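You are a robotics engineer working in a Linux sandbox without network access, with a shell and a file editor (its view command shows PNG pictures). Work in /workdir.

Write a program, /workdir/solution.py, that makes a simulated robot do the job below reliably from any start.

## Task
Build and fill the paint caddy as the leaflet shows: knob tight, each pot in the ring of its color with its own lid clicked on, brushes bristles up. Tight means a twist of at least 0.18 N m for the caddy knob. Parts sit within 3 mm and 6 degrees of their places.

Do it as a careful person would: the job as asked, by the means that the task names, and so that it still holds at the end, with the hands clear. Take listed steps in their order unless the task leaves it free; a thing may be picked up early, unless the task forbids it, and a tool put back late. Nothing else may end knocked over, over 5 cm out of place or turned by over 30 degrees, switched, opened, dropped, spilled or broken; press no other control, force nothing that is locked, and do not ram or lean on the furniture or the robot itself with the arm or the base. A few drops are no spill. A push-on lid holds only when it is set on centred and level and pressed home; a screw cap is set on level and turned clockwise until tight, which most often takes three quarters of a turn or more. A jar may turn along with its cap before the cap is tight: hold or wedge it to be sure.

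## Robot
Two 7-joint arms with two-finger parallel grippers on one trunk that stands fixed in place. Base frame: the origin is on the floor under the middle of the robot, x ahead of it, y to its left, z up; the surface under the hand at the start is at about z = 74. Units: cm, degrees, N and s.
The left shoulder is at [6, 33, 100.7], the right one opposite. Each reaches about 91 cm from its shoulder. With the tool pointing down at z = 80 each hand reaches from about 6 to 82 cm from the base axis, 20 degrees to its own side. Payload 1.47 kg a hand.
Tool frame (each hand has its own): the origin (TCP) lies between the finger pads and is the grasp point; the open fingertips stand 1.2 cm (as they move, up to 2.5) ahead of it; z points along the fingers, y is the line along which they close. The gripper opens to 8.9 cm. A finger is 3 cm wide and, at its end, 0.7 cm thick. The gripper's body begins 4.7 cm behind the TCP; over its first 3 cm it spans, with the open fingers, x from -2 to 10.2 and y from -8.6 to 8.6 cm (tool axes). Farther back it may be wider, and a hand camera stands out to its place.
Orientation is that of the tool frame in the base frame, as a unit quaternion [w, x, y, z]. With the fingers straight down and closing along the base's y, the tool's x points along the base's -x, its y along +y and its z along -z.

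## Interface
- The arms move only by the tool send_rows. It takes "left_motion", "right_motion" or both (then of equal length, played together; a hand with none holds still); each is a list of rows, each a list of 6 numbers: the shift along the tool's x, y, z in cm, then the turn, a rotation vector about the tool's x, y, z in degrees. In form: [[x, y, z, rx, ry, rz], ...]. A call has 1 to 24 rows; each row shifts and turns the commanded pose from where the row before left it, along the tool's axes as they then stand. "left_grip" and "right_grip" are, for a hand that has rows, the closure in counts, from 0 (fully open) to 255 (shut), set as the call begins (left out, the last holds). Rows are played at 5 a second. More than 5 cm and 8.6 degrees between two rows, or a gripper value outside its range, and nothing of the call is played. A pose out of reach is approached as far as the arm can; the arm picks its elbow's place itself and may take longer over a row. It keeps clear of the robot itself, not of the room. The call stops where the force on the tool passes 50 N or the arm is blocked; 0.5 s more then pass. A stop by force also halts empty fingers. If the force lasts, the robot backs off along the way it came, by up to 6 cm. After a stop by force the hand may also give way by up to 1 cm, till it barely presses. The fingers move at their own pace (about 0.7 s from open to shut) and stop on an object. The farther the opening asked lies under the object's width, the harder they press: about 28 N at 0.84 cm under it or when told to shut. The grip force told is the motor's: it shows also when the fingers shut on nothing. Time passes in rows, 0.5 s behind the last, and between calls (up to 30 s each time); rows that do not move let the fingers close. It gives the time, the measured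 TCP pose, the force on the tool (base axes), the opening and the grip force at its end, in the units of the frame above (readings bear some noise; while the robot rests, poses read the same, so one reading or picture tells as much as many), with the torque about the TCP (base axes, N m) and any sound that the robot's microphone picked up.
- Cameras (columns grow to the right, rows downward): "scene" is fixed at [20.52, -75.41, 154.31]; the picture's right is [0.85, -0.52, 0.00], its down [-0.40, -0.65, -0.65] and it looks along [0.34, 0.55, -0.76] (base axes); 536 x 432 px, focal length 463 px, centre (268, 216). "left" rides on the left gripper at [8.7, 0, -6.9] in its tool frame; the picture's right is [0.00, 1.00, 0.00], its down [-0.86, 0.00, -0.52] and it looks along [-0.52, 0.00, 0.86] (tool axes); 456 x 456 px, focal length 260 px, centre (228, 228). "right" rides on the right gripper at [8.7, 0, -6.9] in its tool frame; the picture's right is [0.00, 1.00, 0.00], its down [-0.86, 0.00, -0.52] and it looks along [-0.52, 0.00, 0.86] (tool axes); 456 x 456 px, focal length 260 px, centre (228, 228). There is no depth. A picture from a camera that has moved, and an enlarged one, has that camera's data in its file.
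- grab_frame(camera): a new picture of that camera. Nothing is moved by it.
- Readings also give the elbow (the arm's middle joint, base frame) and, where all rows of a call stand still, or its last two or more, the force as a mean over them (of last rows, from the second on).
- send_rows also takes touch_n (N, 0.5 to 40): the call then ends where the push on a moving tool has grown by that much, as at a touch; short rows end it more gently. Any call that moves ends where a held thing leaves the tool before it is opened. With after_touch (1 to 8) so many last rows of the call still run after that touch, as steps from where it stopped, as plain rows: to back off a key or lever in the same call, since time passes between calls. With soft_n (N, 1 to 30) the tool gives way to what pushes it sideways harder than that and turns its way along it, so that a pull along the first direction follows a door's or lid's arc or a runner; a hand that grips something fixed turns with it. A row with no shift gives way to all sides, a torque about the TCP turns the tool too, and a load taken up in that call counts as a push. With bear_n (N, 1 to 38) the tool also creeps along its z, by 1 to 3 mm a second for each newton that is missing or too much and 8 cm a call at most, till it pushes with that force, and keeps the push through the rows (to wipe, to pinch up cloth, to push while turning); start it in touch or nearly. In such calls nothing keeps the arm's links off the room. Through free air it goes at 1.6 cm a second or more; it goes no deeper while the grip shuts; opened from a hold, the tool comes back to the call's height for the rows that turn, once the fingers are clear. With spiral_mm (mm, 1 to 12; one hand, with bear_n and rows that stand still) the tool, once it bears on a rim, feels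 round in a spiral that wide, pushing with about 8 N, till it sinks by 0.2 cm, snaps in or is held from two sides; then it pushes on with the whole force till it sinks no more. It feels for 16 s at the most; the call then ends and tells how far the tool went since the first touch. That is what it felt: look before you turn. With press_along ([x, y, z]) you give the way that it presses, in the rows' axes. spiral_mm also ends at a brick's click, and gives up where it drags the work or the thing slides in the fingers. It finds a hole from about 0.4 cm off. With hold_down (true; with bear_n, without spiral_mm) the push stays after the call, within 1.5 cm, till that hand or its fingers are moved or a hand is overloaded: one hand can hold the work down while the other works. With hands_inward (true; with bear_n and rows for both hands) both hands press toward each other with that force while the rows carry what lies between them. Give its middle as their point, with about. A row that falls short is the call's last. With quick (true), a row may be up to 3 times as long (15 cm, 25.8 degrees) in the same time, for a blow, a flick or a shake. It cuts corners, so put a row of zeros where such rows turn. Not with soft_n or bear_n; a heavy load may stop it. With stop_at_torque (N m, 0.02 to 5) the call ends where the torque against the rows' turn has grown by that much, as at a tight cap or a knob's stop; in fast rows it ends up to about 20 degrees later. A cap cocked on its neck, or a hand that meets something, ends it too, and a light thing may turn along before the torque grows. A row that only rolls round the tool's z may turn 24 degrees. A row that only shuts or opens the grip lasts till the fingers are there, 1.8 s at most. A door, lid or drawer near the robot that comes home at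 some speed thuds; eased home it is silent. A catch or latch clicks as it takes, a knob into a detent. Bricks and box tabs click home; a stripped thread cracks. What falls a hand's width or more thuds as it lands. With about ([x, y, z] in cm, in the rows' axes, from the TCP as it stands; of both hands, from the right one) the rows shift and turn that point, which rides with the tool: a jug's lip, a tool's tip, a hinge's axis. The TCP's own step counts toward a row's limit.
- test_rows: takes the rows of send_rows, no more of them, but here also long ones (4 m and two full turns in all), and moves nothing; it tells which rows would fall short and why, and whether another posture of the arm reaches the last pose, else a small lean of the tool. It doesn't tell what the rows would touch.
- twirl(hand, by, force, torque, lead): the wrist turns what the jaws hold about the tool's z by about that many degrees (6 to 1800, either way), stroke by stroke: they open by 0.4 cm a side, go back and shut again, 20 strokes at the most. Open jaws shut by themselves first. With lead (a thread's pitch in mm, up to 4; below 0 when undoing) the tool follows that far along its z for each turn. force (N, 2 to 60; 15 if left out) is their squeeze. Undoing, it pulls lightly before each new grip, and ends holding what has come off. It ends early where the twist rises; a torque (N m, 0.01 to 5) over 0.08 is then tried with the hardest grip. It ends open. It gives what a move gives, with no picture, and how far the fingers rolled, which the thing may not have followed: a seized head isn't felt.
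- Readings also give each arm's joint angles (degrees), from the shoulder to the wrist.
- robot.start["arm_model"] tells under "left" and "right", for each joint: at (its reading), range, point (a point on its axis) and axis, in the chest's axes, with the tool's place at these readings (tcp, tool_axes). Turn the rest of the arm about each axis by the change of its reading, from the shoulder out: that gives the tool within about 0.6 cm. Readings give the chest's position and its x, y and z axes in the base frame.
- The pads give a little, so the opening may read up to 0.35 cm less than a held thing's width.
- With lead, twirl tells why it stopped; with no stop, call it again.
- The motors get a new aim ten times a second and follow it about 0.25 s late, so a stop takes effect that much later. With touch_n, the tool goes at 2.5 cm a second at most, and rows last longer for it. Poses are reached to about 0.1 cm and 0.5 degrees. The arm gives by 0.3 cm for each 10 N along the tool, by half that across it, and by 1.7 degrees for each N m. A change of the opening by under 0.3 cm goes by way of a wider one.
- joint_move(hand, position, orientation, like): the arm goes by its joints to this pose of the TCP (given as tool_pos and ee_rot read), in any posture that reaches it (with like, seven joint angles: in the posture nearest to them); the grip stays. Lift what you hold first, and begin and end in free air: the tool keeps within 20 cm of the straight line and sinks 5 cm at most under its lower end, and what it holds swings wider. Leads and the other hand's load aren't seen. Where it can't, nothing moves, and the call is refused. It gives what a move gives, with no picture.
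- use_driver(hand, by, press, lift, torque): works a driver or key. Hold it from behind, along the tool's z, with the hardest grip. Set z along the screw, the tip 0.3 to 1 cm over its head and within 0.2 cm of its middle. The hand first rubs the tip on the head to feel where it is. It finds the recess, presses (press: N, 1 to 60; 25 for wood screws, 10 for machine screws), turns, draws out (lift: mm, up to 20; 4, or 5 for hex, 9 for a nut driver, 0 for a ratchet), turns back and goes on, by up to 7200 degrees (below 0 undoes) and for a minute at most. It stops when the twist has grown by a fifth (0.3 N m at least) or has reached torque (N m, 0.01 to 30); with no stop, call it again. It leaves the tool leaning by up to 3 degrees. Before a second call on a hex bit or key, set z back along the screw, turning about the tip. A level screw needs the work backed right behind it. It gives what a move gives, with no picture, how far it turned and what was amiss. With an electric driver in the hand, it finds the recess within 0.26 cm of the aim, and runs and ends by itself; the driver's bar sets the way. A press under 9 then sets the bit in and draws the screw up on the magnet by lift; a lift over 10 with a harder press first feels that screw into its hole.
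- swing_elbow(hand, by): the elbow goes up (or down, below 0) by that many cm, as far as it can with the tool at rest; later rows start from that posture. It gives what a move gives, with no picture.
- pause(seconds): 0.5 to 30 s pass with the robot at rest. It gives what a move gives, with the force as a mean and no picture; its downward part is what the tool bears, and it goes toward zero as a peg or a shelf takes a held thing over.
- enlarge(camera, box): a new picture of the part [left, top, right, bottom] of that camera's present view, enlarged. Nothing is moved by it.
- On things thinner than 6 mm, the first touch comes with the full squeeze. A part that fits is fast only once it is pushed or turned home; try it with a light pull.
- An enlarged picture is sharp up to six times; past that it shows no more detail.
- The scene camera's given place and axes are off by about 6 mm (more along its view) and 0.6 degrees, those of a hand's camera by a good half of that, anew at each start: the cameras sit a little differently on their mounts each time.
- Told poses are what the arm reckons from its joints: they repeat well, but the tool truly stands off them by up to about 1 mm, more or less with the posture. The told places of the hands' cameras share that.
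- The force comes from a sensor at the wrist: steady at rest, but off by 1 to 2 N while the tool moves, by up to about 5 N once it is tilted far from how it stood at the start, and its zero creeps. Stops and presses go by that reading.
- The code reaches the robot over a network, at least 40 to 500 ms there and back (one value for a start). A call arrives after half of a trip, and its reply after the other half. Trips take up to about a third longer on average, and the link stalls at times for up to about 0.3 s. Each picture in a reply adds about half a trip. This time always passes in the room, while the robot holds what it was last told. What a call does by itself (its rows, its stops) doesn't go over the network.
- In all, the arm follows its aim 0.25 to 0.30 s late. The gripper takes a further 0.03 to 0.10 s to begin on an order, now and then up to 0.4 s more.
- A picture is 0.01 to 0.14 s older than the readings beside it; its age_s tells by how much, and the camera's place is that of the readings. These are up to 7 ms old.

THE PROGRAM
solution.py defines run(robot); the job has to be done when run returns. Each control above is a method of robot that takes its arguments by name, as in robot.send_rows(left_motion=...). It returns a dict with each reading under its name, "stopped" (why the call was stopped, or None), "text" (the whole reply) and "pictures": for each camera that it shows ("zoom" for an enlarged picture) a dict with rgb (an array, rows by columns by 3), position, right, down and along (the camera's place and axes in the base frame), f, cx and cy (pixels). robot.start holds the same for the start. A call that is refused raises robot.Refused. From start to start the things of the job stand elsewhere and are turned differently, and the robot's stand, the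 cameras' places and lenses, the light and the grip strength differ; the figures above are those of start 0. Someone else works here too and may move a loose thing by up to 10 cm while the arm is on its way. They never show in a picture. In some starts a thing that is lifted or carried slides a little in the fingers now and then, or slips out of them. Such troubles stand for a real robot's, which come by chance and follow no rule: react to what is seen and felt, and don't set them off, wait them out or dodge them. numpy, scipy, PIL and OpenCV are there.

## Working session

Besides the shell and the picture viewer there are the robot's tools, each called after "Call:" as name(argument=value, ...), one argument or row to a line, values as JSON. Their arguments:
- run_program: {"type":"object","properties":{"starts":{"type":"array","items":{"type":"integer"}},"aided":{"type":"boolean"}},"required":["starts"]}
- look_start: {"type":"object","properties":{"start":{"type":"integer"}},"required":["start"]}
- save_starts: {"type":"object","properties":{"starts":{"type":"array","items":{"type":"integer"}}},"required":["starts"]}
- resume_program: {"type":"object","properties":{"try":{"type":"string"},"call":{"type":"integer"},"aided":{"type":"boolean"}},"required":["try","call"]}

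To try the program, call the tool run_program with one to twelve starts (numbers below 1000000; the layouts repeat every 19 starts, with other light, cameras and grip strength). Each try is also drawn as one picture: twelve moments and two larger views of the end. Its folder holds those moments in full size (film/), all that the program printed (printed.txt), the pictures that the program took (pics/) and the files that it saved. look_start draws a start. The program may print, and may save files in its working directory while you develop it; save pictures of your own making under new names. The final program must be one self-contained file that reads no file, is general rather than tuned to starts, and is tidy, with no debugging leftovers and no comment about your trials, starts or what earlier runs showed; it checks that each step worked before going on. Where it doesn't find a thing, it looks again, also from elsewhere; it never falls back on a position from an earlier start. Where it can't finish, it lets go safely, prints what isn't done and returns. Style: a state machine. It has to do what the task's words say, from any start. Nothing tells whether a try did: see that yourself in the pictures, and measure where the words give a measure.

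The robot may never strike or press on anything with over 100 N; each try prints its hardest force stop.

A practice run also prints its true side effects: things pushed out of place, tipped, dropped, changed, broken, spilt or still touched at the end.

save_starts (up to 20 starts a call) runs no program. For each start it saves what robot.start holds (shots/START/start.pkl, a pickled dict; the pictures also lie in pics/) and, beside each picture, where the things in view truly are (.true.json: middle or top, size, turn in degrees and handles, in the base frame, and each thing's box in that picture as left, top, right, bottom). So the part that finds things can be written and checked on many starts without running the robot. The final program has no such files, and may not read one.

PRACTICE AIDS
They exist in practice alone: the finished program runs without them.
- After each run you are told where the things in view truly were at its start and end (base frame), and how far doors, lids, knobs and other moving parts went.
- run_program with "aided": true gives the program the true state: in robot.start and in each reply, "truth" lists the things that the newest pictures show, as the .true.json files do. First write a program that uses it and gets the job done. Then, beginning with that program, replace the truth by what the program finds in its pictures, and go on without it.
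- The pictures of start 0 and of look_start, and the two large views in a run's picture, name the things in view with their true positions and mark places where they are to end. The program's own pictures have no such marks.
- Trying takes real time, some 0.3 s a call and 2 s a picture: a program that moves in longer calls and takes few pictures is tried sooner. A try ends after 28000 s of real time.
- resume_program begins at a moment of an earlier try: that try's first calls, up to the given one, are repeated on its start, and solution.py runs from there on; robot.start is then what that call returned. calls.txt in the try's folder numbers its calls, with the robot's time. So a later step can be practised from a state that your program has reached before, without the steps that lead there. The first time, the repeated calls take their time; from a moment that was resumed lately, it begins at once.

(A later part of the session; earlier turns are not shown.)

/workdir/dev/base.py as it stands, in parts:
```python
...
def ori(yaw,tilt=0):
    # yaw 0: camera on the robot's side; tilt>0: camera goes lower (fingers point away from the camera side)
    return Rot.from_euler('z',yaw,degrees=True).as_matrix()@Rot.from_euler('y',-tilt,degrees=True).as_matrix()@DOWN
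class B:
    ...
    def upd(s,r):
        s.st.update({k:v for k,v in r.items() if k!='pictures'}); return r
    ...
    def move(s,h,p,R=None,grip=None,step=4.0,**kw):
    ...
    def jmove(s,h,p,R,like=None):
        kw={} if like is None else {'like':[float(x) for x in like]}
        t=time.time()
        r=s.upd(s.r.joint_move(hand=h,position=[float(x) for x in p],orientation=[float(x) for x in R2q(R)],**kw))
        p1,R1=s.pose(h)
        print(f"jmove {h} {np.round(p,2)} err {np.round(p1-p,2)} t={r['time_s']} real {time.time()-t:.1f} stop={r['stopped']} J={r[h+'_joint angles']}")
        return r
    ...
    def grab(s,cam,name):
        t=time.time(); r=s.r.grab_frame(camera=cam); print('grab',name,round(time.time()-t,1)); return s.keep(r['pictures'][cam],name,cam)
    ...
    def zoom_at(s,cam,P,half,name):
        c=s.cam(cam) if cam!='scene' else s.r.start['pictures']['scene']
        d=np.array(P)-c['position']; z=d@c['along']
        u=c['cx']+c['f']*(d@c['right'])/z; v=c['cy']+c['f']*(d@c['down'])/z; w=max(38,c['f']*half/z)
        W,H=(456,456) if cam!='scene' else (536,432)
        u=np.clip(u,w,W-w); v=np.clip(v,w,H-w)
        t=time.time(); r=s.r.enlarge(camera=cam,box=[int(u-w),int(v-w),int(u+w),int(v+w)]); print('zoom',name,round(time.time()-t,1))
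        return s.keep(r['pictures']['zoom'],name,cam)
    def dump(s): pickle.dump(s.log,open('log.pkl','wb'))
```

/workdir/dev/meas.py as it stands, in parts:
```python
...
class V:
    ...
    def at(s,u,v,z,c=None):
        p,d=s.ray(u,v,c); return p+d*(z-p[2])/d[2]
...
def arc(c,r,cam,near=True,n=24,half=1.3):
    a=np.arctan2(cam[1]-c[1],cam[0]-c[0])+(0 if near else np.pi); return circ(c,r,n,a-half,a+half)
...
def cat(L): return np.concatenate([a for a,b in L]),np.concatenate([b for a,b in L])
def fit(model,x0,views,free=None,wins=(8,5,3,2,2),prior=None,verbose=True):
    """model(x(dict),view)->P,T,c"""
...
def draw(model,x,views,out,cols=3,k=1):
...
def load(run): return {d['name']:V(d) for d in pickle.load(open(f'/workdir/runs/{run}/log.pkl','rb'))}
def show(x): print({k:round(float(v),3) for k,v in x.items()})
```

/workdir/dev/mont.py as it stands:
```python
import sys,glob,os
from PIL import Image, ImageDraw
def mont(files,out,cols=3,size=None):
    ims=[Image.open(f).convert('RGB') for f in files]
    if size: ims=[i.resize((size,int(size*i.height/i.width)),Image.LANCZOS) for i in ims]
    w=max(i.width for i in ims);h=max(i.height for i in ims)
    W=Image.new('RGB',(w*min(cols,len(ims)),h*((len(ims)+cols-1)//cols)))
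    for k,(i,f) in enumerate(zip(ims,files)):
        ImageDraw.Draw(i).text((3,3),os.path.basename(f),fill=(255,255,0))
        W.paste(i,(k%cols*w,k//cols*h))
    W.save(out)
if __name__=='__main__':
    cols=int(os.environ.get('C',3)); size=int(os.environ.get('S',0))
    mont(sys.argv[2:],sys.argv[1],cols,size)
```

View /tmp/a.png

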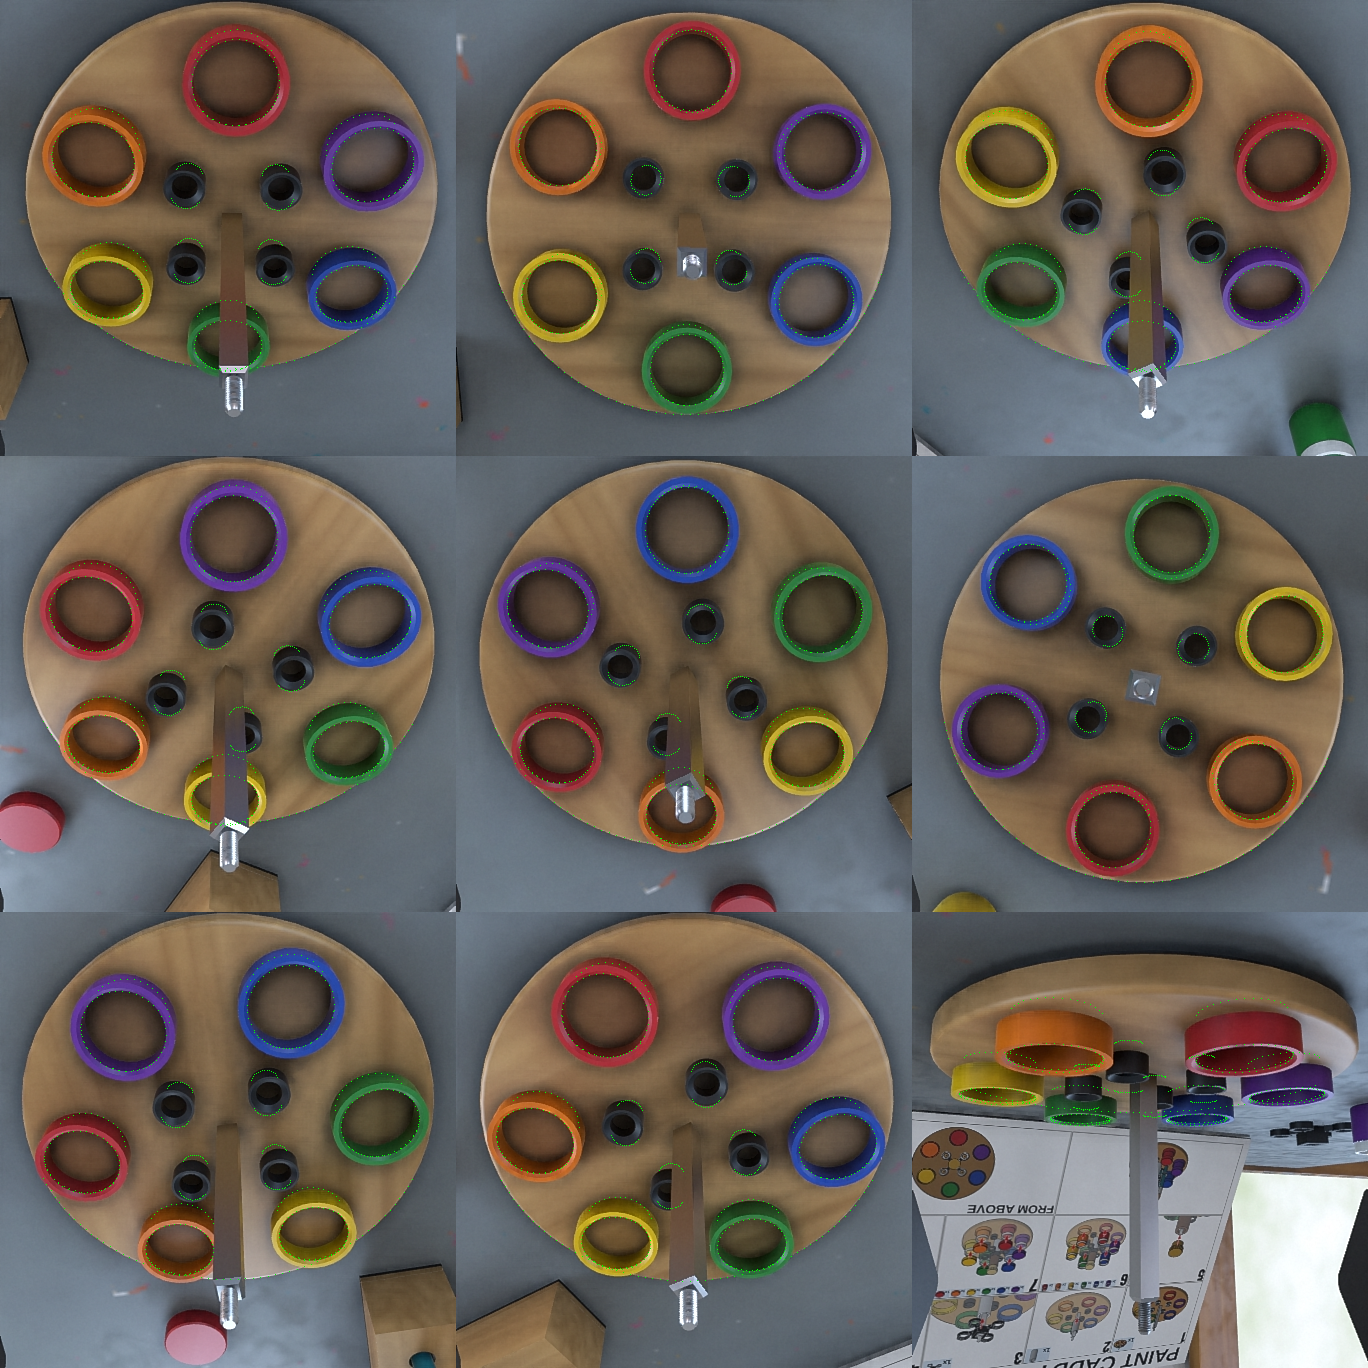

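```bash
cd /workdir/dev; cat > m1.py <<'E'
from meas import *
D=load('005_start12')
def cal(x): return np.array([x[f'c{i}'] for i in range(6)])
def model(x,v):
    c=cal(x); k=v.name[-1] if v.name[:4]!='side' else 's'
    C=np.array([x['x']+x.get('dx'+k,0),x['y']+x.get('dy'+k,0),x['z']+x.get('dz'+k,0)]); L=[]; cam=v.pos
    for i in range(6):
        a=np.radians(x['yaw']+30+60*i); p=C+[x['Rr']*np.cos(a),x['Rr']*np.sin(a),0]
        L+=[arc(p+[0,0,x['zr']],x['ro'],cam,False,n=20)]
        L+=[arc(p+[0,0,x['zt']],x['ro'],cam,n=20)]
        L+=[arc(p+[0,0,x['zr']-x['ch']],x['ri'],cam,True,n=16,half=1.0)]
        L+=[arc(p+[0,0,x['zt']],x['ri'],cam,False,n=16,half=1.0)]
    for i in range(4):
        a=np.radians(x['yaw']+45+90*i); p=C+[x['Rs']*np.cos(a),x['Rs']*np.sin(a),0]
        L+=[arc(p+[0,0,x['zs']],x['so'],cam,False,n=16),arc(p+[0,0,x['zt']],x['so'],cam,n=16)]
    L+=[arc(C+[0,0,x['zb']],x['Rb'],cam,False,n=60)]
    return *cat(L),c
if __name__=='__main__':
    x=dict(x=56.85,y=-9.17,z=74,yaw=-91.3,Rr=7.3,ro=2.25,ri=1.86,ch=.1,zr=2.95,zt=1.7,Rs=3.15,so=.95,zs=2.8,zb=1.6,Rb=10.2,c0=-.166,c1=.241,c2=.376,c3=.036,c4=.156,c5=.242)
    vs=[D[f'base{i}'] for i in range(8)]
    x=fit(model,x,vs,free=[k for k in x if k not in('z','ch','ri','ro','so')],wins=(4,3,3));show(x)
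    vs+=[D['sideb']]+[D[f'sock{i}'] for i in range(8)]
    x=fit(model,x,vs,free=[k for k in x if k not in('z',)],wins=(4,3,3,2,2));show(x)
    for k in '01234567s':
        for a in 'xyz': x['d'+a+k]=0
    x=fit(model,x,vs,free=[k for k in x if k not in('z',)],wins=(3,2,2),prior={k:(0,.02) for k in x if k[0]=='d'});show(x)
    draw(model,x,vs[:4]+vs[8:10],'/tmp/a.png')
    pickle.dump(x,open('/tmp/x.pkl','wb'))
E
time python3 m1.py
```

```text
4 med 0.313 4827
3 med 0.318 4815
3 med 0.319 4816
{'x': 56.854, 'y': -9.169, 'z': 74.0, 'yaw': -91.368, 'Rr': 7.315, 'ro': 2.25, 'ri': 1.86, 'ch': 0.1, 'zr': 2.982, 'zt': 1.778, 'Rs': 3.205, 'so': 0.95, 'zs': 2.835, 'zb': 1.617, 'Rb': 10.195, 'c0': -0.175, 'c1': 0.142, 'c2': 0.393, 'c3': -0.131, 'c4': 0.173, 'c5': 0.268}
4 med 0.351 6662
3 med 0.34 6623
3 med 0.339 6625
2 med 0.323 6485
2 med 0.325 6478
{'x': 56.853, 'y': -9.168, 'z': 74.0, 'yaw': -91.19, 'Rr': 7.347, 'ro': 2.259, 'ri': 1.864, 'ch': 0.122, 'zr': 2.986, 'zt': 1.774, 'Rs': 3.223, 'so': 0.982, 'zs': 2.785, 'zb': 1.611, 'Rb': 10.232, 'c0': -0.193, 'c1': 0.176, 'c2': 0.26, 'c3': -0.06, 'c4': 0.207, 'c5': 0.107}
3 med 0.204 6655
2 med 0.198 6540
2 med 0.195 6539
{'x': 56.866, 'y': -9.161, 'z': 74.0, 'yaw': -91.136, 'Rr': 7.408, 'ro': 2.278, 'ri': 1.874, 'ch': 0.158, 'zr': 3.009, 'zt': 1.791, 'Rs': 3.248, 'so': 0.993, 'zs': 2.795, 'zb': 1.631, 'Rb': 10.32, 'c0': -0.208, 'c1': 0.103, 'c2': -0.019, 'c3': -0.217, 'c4': 0.24, 'c5': 0.05, 'dx0': 0.0, 'dy0': 0.014, 'dz0': 0.003, 'dx1': 0.004, 'dy1': -0.003, 'dz1': -0.004, 'dx2': -0.026, 'dy2': 0.001, 'dz2': -0.002, 'dx3': -0.021, 'dy3': 0.0, 'dz3': 0.015, 'dx4': 0.006, 'dy4': 0.001, 'dz4': 0.091, 'dx5': -0.0, 'dy5': -0.002, 'dz5': 0.047, 'dx6': -0.002, 'dy6': 0.058, 'dz6': 0.116, 'dx7': -0.028, 'dy7': -0.015, 'dz7': -0.003,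 'dxs': 0.002, 'dys': 0.001, 'dzs': -0.084}
real	0m26.136s
user	0m33.549s
sys	0m0.200s
```

View /tmp/a.png

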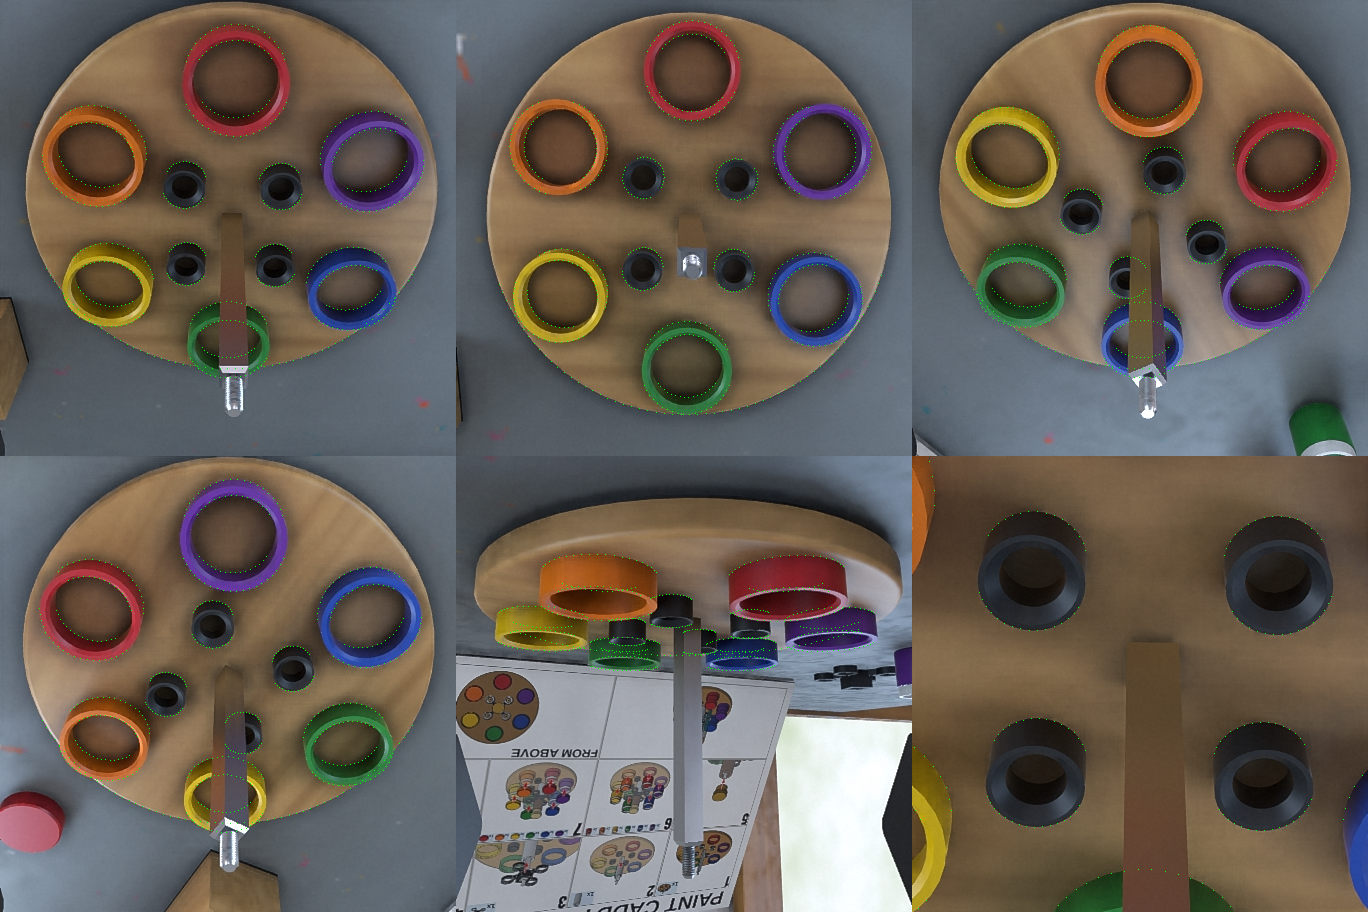

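```bash
cd /workdir; cat > dev/e3.py <<'E'
def run(robot):
    b=B(robot)
    C=np.array([56.9,-9.2,76])
    S=robot.start['pictures']['scene']
    # gripper outline
    P=np.array([45,-40,105.]); d=P+[0,0,5]-S['position']; d/=np.linalg.norm(d)
    z=np.array([0,0,-1.]); z-=d*(z@d); z/=np.linalg.norm(z)
    R=np.column_stack([d,np.cross(z,d),z])
    b.move('right',[45,-30,108],ori(0))
    b.jmove('right',P,R)
    for g in (0,110,200):
        b.upd(robot.send_rows(right_motion=[[0]*6]*2,right_grip=g))
        b.zoom_at('scene',P-7*z,12,f'gf{g}')
    y=-d; R=np.column_stack([np.cross(y,z),y,z])
    b.jmove('right',P,R); b.zoom_at('scene',P-9*z,15,f'gs0')
    y=d; R=np.column_stack([np.cross(y,z),y,z])
    b.jmove('right',P,R); b.zoom_at('scene',P-9*z,15,f'gs1')
    b.jmove('right',[40,-45,105],ori(150),like=[-20,0,0,110,0,70,0])
    for p,y in (([60,-20,100],150),([40,-20,100],200),([70,-45,100],90),([40,-45,100],270),([40,-45,100],180)):
        b.move('right',p,ori(y))
    def view(h,target,dist,yaw,tilt,j=False):
        R=ori(yaw,tilt); al=R@np.array([-0.5179,0,0.8554])
        p=np.array(target)-dist*al-R@[8.7,0,-6.9]
        if j: b.jmove(h,p,R)
        else: b.move(h,p,R)
        b.upd(robot.pause(seconds=0.5))
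    for k,(d,yaw,tilt) in enumerate([(30,0,0),(30,70,0),(30,140,-15),(30,190,-30),(30,250,-10)]):
        view('left',C,d,yaw,tilt)
        b.zoom_at('left',C,11.5,f'base{k}')
    T={'spacer':[49.3,9.9,76.6],'pot':[47.6,18.3,75.9],'holder':[71.4,19.7,74.9],'grip':[69.3,28.1,76],'knob':[46.8,28,75]}
    T['knob']=[49.0,28.0,75]
    b.move('left',[55,20,98],ori(200))
    for k,(yaw,tilt) in enumerate([(200,-30),(120,0),(40,0)]):
        for n in('spacer','pot','knob','holder','grip'):
            view('left',T[n],22,yaw,tilt)
            b.zoom_at('left',T[n],4.5 if n in('holder','knob') else 3.5,f'{n}{k}')
    b.move('left',[50,25,100],ori(40,0))
    b.move('left',[58,17,87],ori(40,40)); b.grab('left','sideA')
    for n in('holder','grip'): b.zoom_at('left',T[n],4.5,f'{n}3')
    b.move('left',[50,25,100],ori(40,0))
    b.move('left',[45,19,88],ori(70,40)); b.grab('left','sideB')
    b.zoom_at('left',T['knob'],4.5,'knob3')
    b.move('left',[42,5,88],ori(50,40)); b.grab('left','sideC')
    for n in('spacer','pot'): b.zoom_at('left',T[n],4,f'{n}3')
    b.dump()
E
cat dev/base.py dev/e3.py > solution.py; cd dev; python3 -c "
from meas import *
D=load('004_start12'); print(D['k0'].at(1216-912,637-456,76))"
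```

```text
[49.20143636 31.50353594 76.        ]
```

```bash
cd /workdir; sed -i "s/T\['knob'\]=\[49.0,28.0,75\]/T['knob']=[49.3,31.4,75]/" dev/e3.py; cat dev/base.py dev/e3.py > solution.py
```

```text
(no output)
```

Call:
run_program(
  starts=[12],
)

```text
start 12: the program ran to its end; ended at 121 s after 92 calls; force stops 0; side effects: none; picture: runs/006_start12/film.png
truly, at the start (base frame, cm): caddy base middle [56.9, -9.2, 81.0], turned -91.0 degrees; red paint pot middle [47.6, 18.3, 75.9], turned -129.0 degrees; orange paint pot middle [42.3, 30.5, 75.9], turned -148.0 degrees; yellow paint pot middle [42.4, -2.1, 75.9], turned 15.0 degrees; green paint pot middle [55.3, 10.9, 75.9], turned 82.0 degrees; blue paint pot middle [30.6, 7.2, 75.9], turned 121.0 degrees; purple paint pot middle [61.5, 15.9, 75.9], turned 70.0 degrees; spacer tube middle [49.3, 9.9, 76.6], turned 66.0 degrees; brush holder middle [71.4, 19.7, 74.9], turned -70.0 degrees; carrying grip middle [69.3, 28.1, 76.0], turned 58.0 degrees; chubby brush middle [65.6, -24.5, 83.1], turned 92.0 degrees; chubby brush middle [65.8, -30.0, 83.1], turned 162.0 degrees; chubby brush middle [65.9, -35.5, 83.1], turned -128.0 degrees; chubby brush middle [66.1, -41.0, 83.1], turned -58.0 degrees; red pot lid middle [52.0, -25.0, 74.6], turned 39.0 degrees; orange pot lid middle [34.0, -32.9, 74.6], turned 131.0 degrees
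truly, at the end (base frame, cm): caddy base middle [56.9, -9.2, 81.0], turned -91.0 degrees; red paint pot middle [47.6, 18.3, 75.9], turned -129.0 degrees; orange paint pot middle [42.3, 30.5, 75.9], turned -148.0 degrees; yellow paint pot middle [42.4, -2.1, 75.9], turned 15.0 degrees; green paint pot middle [55.3, 10.9, 75.9], turned 82.0 degrees; blue paint pot middle [30.6, 7.2, 75.9], turned 121.0 degrees; purple paint pot middle [61.5, 15.9, 75.9], turned 70.0 degrees; spacer tube middle [49.3, 9.9, 76.6], turned 66.0 degrees; brush holder middle [71.4, 19.7, 74.9], turned -70.0 degrees; carrying grip middle [69.3, 28.1, 76.0], turned 58.0 degrees; chubby brush middle [65.6, -24.5, 83.1], turned 92.0 degrees; chubby brush middle [65.8, -30.0, 83.1], turned 162.0 degrees; chubby brush middle [65.9, -35.5, 83.1], turned -128.0 degrees; chubby brush middle [66.1, -41.0, 83.1], turned -58.0 degrees; red pot lid middle [52.0, -25.0, 74.6], turned 39.0 degrees; orange pot lid middle [34.0, -32.9, 74.6], turned 131.0 degrees
 48.4, -38.6]
zoom pot1 0.6
move left [50.65 29.07 86.92] err [-0.05  0.    0.02] ang 0.28 t=85.0 real 0.9 stop=None F=[-0.2, -0.4, 0.1] open=8.88 pics=[] J=[13.3, 3.6, -8.4, 130.0, 0.9, 46.5, -55.4]
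zoom knob1 0.6
move left [72.75 17.37 86.82] err [0.06 0.07 0.  ] ang 0.41 t=88.5 real 1.2 stop=None F=[-0.4, -0.5, 0.7] open=8.88 pics=[] J=[16.8, 51.3, -6.6, 57.2, 5.0, 71.9, -48.7]
zoom holder1 0.7
move left [70.65 25.77 87.92] err [-0.04 -0.03 -0.01] ang 0.28 t=91.3 real 0.9 stop=None F=[-0.3, -0.4, 0.1] open=8.88 pics=[] J=[11.2, 40.8, -7.1, 73.5, 5.0, 66.1, -56.4]
zoom grip1 0.5
move left [47.24  8.17 88.52] err [ 0.13  0.1  -0.05] ang 0.40 t=96.2 real 2.1 stop=None F=[0.0, -0.6, 0.1] open=8.88 pics=[] J=[19.1, 7.9, 12.1, 122.0, -2.3, 50.0, -107.1]
zoom spacer2 1.0
move left [45.54 16.57 87.82] err [-0.01 -0.04  0.07] ang 0.43 t=98.9 real 0.7 stop=None F=[-0.3, -0.2, 0.3] open=8.88 pics=[] J=[13.9, -0.8, 8.5, 133.4, 0.6, 47.5, -117.8]
zoom pot2 0.6
move left [47.24 29.67 86.92] err [0.   0.04 0.  ] ang 0.39 t=101.8 real 0.8 stop=None F=[0.0, 0.1, -0.1] open=8.88 pics=[] J=[5.3, -2.4, -0.7, 137.1, -0.2, 45.3, -135.6]
zoom knob2 1.0
move left [69.34 17.97 86.82] err [ 0.06  0.   -0.01] ang 0.28 t=105.4 real 1.1 stop=None F=[-0.4, 0.0, -0.3] open=8.88 pics=[] J=[13.0, 41.2, 0.5, 74.4, -0.4, 64.3, -126.6]
zoom holder2 0.7
move left [67.24 26.37 87.92] err [-0.1  -0.02 -0.03] ang 0.26 t=108.0 real 0.7 stop=None F=[-0.7, -0.3, 0.4] open=8.88 pics=[] J=[6.1, 32.6, 0.1, 86.8, 0.0, 60.5, -133.7]
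zoom grip2 0.8
move left [ 50.  25. 100.] err [-0.06 -0.07 -0.01] ang 0.37 t=111.3 real 1.0 stop=None F=[-0.4, -0.4, -0.6] open=8.88 pics=[] J=[7.9, -5.5, 2.4, 117.6, 0.2, 67.9, -129.5]
move left [58. 17. 87.] err [ 0.07 -0.03  0.22] ang 0.45 t=113.0 real 0.8 stop=None F=[-0.2, -1.3, -0.1] open=8.88 pics=[] J=[19.4, 15.3, 8.6, 121.3, -61.4, 44.8, -66.6]
grab sideA 1.1
zoom holder3 0.6
zoom grip3 0.4
move left [ 50.  25. 100.] err [-0.08 -0.06 -0.08] ang 0.53 t=115.8 real 1.0 stop=None F=[-0.3, -0.2, 0.0] open=8.88 pics=[] J=[6.0, -5.3, 4.4, 117.3, 0.0, 68.2, -129.8]
move left [45. 19. 88.] err [0.05 0.03 0.04] ang 0.37 t=117.8 real 1.3 stop=None F=[-0.2, -1.1, 0.1] open=8.88 pics=[] J=[14.8, 6.7, 23.8, 129.2, -44.1, 67.8, -45.2]
grab sideB 0.8
zoom knob3 0.6
move left [42.  5. 88.] err [-0.06 -0.07  0.04] ang 0.15 t=119.9 real 0.8 stop=None F=[-0.4, -1.1, -0.1] open=8.88 pics=[] J=[25.2, 13.8, 31.5, 121.6, -48.9, 70.1, -46.1]
grab sideC 0.7
zoom spacer3 0.6
zoom pot3 0.7
```

```bash
cd /workdir; d=runs/006_start12; grep -v '^zoom' $d/printed.txt | sed 's/pics=\[\]//; s/open=8.88//' ; python3 dev/mont.py /tmp/a.png $d/z_g[fs]*.png;  C=4 S=400 python3 dev/mont.py /tmp/b.png $d/z_{knob,holder,spacer,pot}?.png
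```

```text
move right [ 45. -30. 108.] err [-0.07 -0.03  0.02] ang 0.20 t=1.4 real 0.9 stop=None F=[-0.4, -0.3, 0.0]   J=[88.5, -45.5, -56.1, 113.0, -36.4, 95.4, -141.7]
jmove right [ 45. -40. 105.] err [ 0.   -0.01 -0.01] t=4.2 real 1.9 stop=None J=[16.8, 2.1, -9.2, 104.5, -28.2, 100.5, -46.8]
jmove right [ 45. -40. 105.] err [-0.01 -0.03  0.02] t=11.7 real 1.8 stop=None J=[17.2, 2.0, -9.6, 104.7, -28.3, 100.4, 43.1]
jmove right [ 45. -40. 105.] err [ 0.01 -0.01  0.03] t=16.4 real 2.8 stop=None J=[13.8, 2.2, -6.1, 104.4, -28.4, 100.7, -136.6]
jmove right [ 40 -45 105] err [0.01 0.01 0.01] t=20.4 real 2.4 stop=None J=[-18.2, -23.0, -1.2, 125.8, -0.2, 77.3, 10.9]
move right [ 60. -20. 100.] err [-0.08 -0.11 -0.04] ang 0.29 t=23.7 real 2.4 stop=None F=[-0.1, 0.2, -0.1] open=1.89  J=[-1.8, 16.0, 17.8, 92.2, -5.2, 72.5, 47.0]
move right [ 40. -20. 100.] err [ 0.05  0.02 -0.02] ang 0.22 t=26.6 real 1.6 stop=None F=[0.6, -0.1, -0.2] open=1.89  J=[-0.8, -22.7, 18.8, 132.6, 7.8, 69.4, -6.3]
move right [ 70. -45. 100.] err [-0.02  0.05  0.01] ang 0.35 t=30.2 real 2.8 stop=None F=[0.4, -0.1, -0.2] open=1.89  J=[-12.7, 40.0, 3.8, 54.8, -2.3, 85.6, 80.4]
move right [ 40. -45. 100.] err [-0.03  0.1  -0.1 ] ang 0.46 t=35.5 real 3.2 stop=None F=[0.2, 0.0, -0.2] open=1.89  J=[-24.4, -22.9, 4.6, 134.1, 1.7, 68.3, -110.8]
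move right [ 40. -45. 100.] err [ 0.04 -0.03  0.  ] ang 0.38 t=38.5 real 2.4 stop=None F=[-0.1, -0.2, -0.1] open=1.89  J=[-39.4, -23.2, 17.4, 133.1, 7.0, 69.6, -25.7]
move left [50.06 -9.2  94.76] err [0.01 0.03 0.01] ang 0.11 t=41.2 real 1.6 stop=None F=[-0.5, -0.5, 0.5]   J=[36.8, 28.7, 9.2, 81.6, -4.7, 70.0, -133.4]
move left [ 54.56 -15.62  94.76] err [ 0.02 -0.01 -0.09] ang 0.25 t=46.0 real 1.6 stop=None F=[-0.4, -0.7, 0.9]   J=[45.3, 52.2, -0.9, 42.7, 0.9, 85.1, -65.4]
move left [ 58.24 -10.32  95.89] err [-0.01 -0.06 -0.  ] ang 0.16 t=50.0 real 1.7 stop=None F=[0.2, -0.4, 0.4]   J=[51.1, 31.5, -15.2, 80.9, 10.0, 53.8, -5.8]
move left [53.49 -9.8  95.67] err [-0.    0.04  0.03] ang 0.40 t=53.6 real 1.5 stop=None F=[0.2, -1.0, -0.5]   J=[81.9, 27.4, -39.5, 97.3, -11.7, 44.7, 65.1]
move left [58.09 -5.93 95.66] err [-0.04 -0.04 -0.03] ang 0.46 t=57.3 real 1.2 stop=None F=[-0.3, -1.0, 0.3]   J=[58.9, 47.7, -36.8, 56.1, 16.8, 85.3, 100.0]
move left [55. 20. 98.] err [-0.1   0.    0.04] ang 0.44 t=60.9 real 1.2 stop=None F=[0.1, -0.5, 0.5]   J=[53.5, 8.1, -40.8, 107.3, 5.6, 66.4, 31.0]
move left [45.89  8.66 88.27] err [-0.08  0.06  0.04] ang 0.25 t=62.5 real 1.5 stop=None F=[0.1, -0.6, 0.2]   J=[65.0, -0.7, -26.2, 137.9, -47.2, 36.0, 96.1]
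move left [44.19 17.06 87.57] err [ 0.04 -0.07 -0.05] ang 0.35 t=65.3 real 1.1 stop=None F=[0.3, -0.8, 0.6]   J=[62.4, -12.6, -33.6, 149.9, -59.0, 33.9, 96.7]
move left [45.89 30.16 86.67] err [-0.06  0.08  0.03] ang 0.42 t=68.3 real 1.1 stop=None F=[-0.1, -0.9, 0.4]   J=[48.8, -19.8, -46.5, 156.3, -74.4, 25.1, 86.5]
move left [67.99 18.46 86.57] err [ 0.04 -0.01  0.06] ang 0.34 t=71.7 real 1.4 stop=None F=[0.7, -1.3, 0.3]   J=[40.6, 28.3, -26.9, 109.8, -15.8, 21.8, 52.6]
move left [65.89 26.86 87.67] err [-0.03 -0.02  0.  ] ang 0.46 t=74.4 real 0.9 stop=None F=[0.1, -1.0, 0.2]   J=[35.8, 20.5, -29.6, 120.5, -18.3, 15.6, 47.0]
move left [50.65  7.57 88.52] err [-0.03  0.04  0.03] ang 0.11 t=78.7 real 1.5 stop=None F=[-0.3, -0.3, 0.4]   J=[28.1, 13.3, 1.6, 114.3, -0.4, 52.3, -30.1]
move left [48.95 15.97 87.82] err [ 0.   -0.04  0.01] ang 0.11 t=82.2 real 1.1 stop=None F=[-0.2, -0.3, 0.3]   J=[22.8, 5.1, -1.2, 126.4, 0.3, 48.4, -38.6]
move left [50.65 29.07 86.92] err [-0.05  0.    0.02] ang 0.28 t=85.0 real 0.9 stop=None F=[-0.2, -0.4, 0.1]   J=[13.3, 3.6, -8.4, 130.0, 0.9, 46.5, -55.4]
move left [72.75 17.37 86.82] err [0.06 0.07 0.  ] ang 0.41 t=88.5 real 1.2 stop=None F=[-0.4, -0.5, 0.7]   J=[16.8, 51.3, -6.6, 57.2, 5.0, 71.9, -48.7]
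move left [70.65 25.77 87.92] err [-0.04 -0.03 -0.01] ang 0.28 t=91.3 real 0.9 stop=None F=[-0.3, -0.4, 0.1]   J=[11.2, 40.8, -7.1, 73.5, 5.0, 66.1, -56.4]
move left [47.24  8.17 88.52] err [ 0.13  0.1  -0.05] ang 0.40 t=96.2 real 2.1 stop=None F=[0.0, -0.6, 0.1]   J=[19.1, 7.9, 12.1, 122.0, -2.3, 50.0, -107.1]
move left [45.54 16.57 87.82] err [-0.01 -0.04  0.07] ang 0.43 t=98.9 real 0.7 stop=None F=[-0.3, -0.2, 0.3]   J=[13.9, -0.8, 8.5, 133.4, 0.6, 47.5, -117.8]
move left [47.24 29.67 86.92] err [0.   0.04 0.  ] ang 0.39 t=101.8 real 0.8 stop=None F=[0.0, 0.1, -0.1]   J=[5.3, -2.4, -0.7, 137.1, -0.2, 45.3, -135.6]
move left [69.34 17.97 86.82] err [ 0.06  0.   -0.01] ang 0.28 t=105.4 real 1.1 stop=None F=[-0.4, 0.0, -0.3]   J=[13.0, 41.2, 0.5, 74.4, -0.4, 64.3, -126.6]
move left [67.24 26.37 87.92] err [-0.1  -0.02 -0.03] ang 0.26 t=108.0 real 0.7 stop=None F=[-0.7, -0.3, 0.4]   J=[6.1, 32.6, 0.1, 86.8, 0.0, 60.5, -133.7]
move left [ 50.  25. 100.] err [-0.06 -0.07 -0.01] ang 0.37 t=111.3 real 1.0 stop=None F=[-0.4, -0.4, -0.6]   J=[7.9, -5.5, 2.4, 117.6, 0.2, 67.9, -129.5]
move left [58. 17. 87.] err [ 0.07 -0.03  0.22] ang 0.45 t=113.0 real 0.8 stop=None F=[-0.2, -1.3, -0.1]   J=[19.4, 15.3, 8.6, 121.3, -61.4, 44.8, -66.6]
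grab sideA 1.1
move left [ 50.  25. 100.] err [-0.08 -0.06 -0.08] ang 0.53 t=115.8 real 1.0 stop=None F=[-0.3, -0.2, 0.0]   J=[6.0, -5.3, 4.4, 117.3, 0.0, 68.2, -129.8]
move left [45. 19. 88.] err [0.05 0.03 0.04] ang 0.37 t=117.8 real 1.3 stop=None F=[-0.2, -1.1, 0.1]   J=[14.8, 6.7, 23.8, 129.2, -44.1, 67.8, -45.2]
grab sideB 0.8
move left [42.  5. 88.] err [-0.06 -0.07  0.04] ang 0.15 t=119.9 real 0.8 stop=None F=[-0.4, -1.1, -0.1]   J=[25.2, 13.8, 31.5, 121.6, -48.9, 70.1, -46.1]
grab sideC 0.7
```

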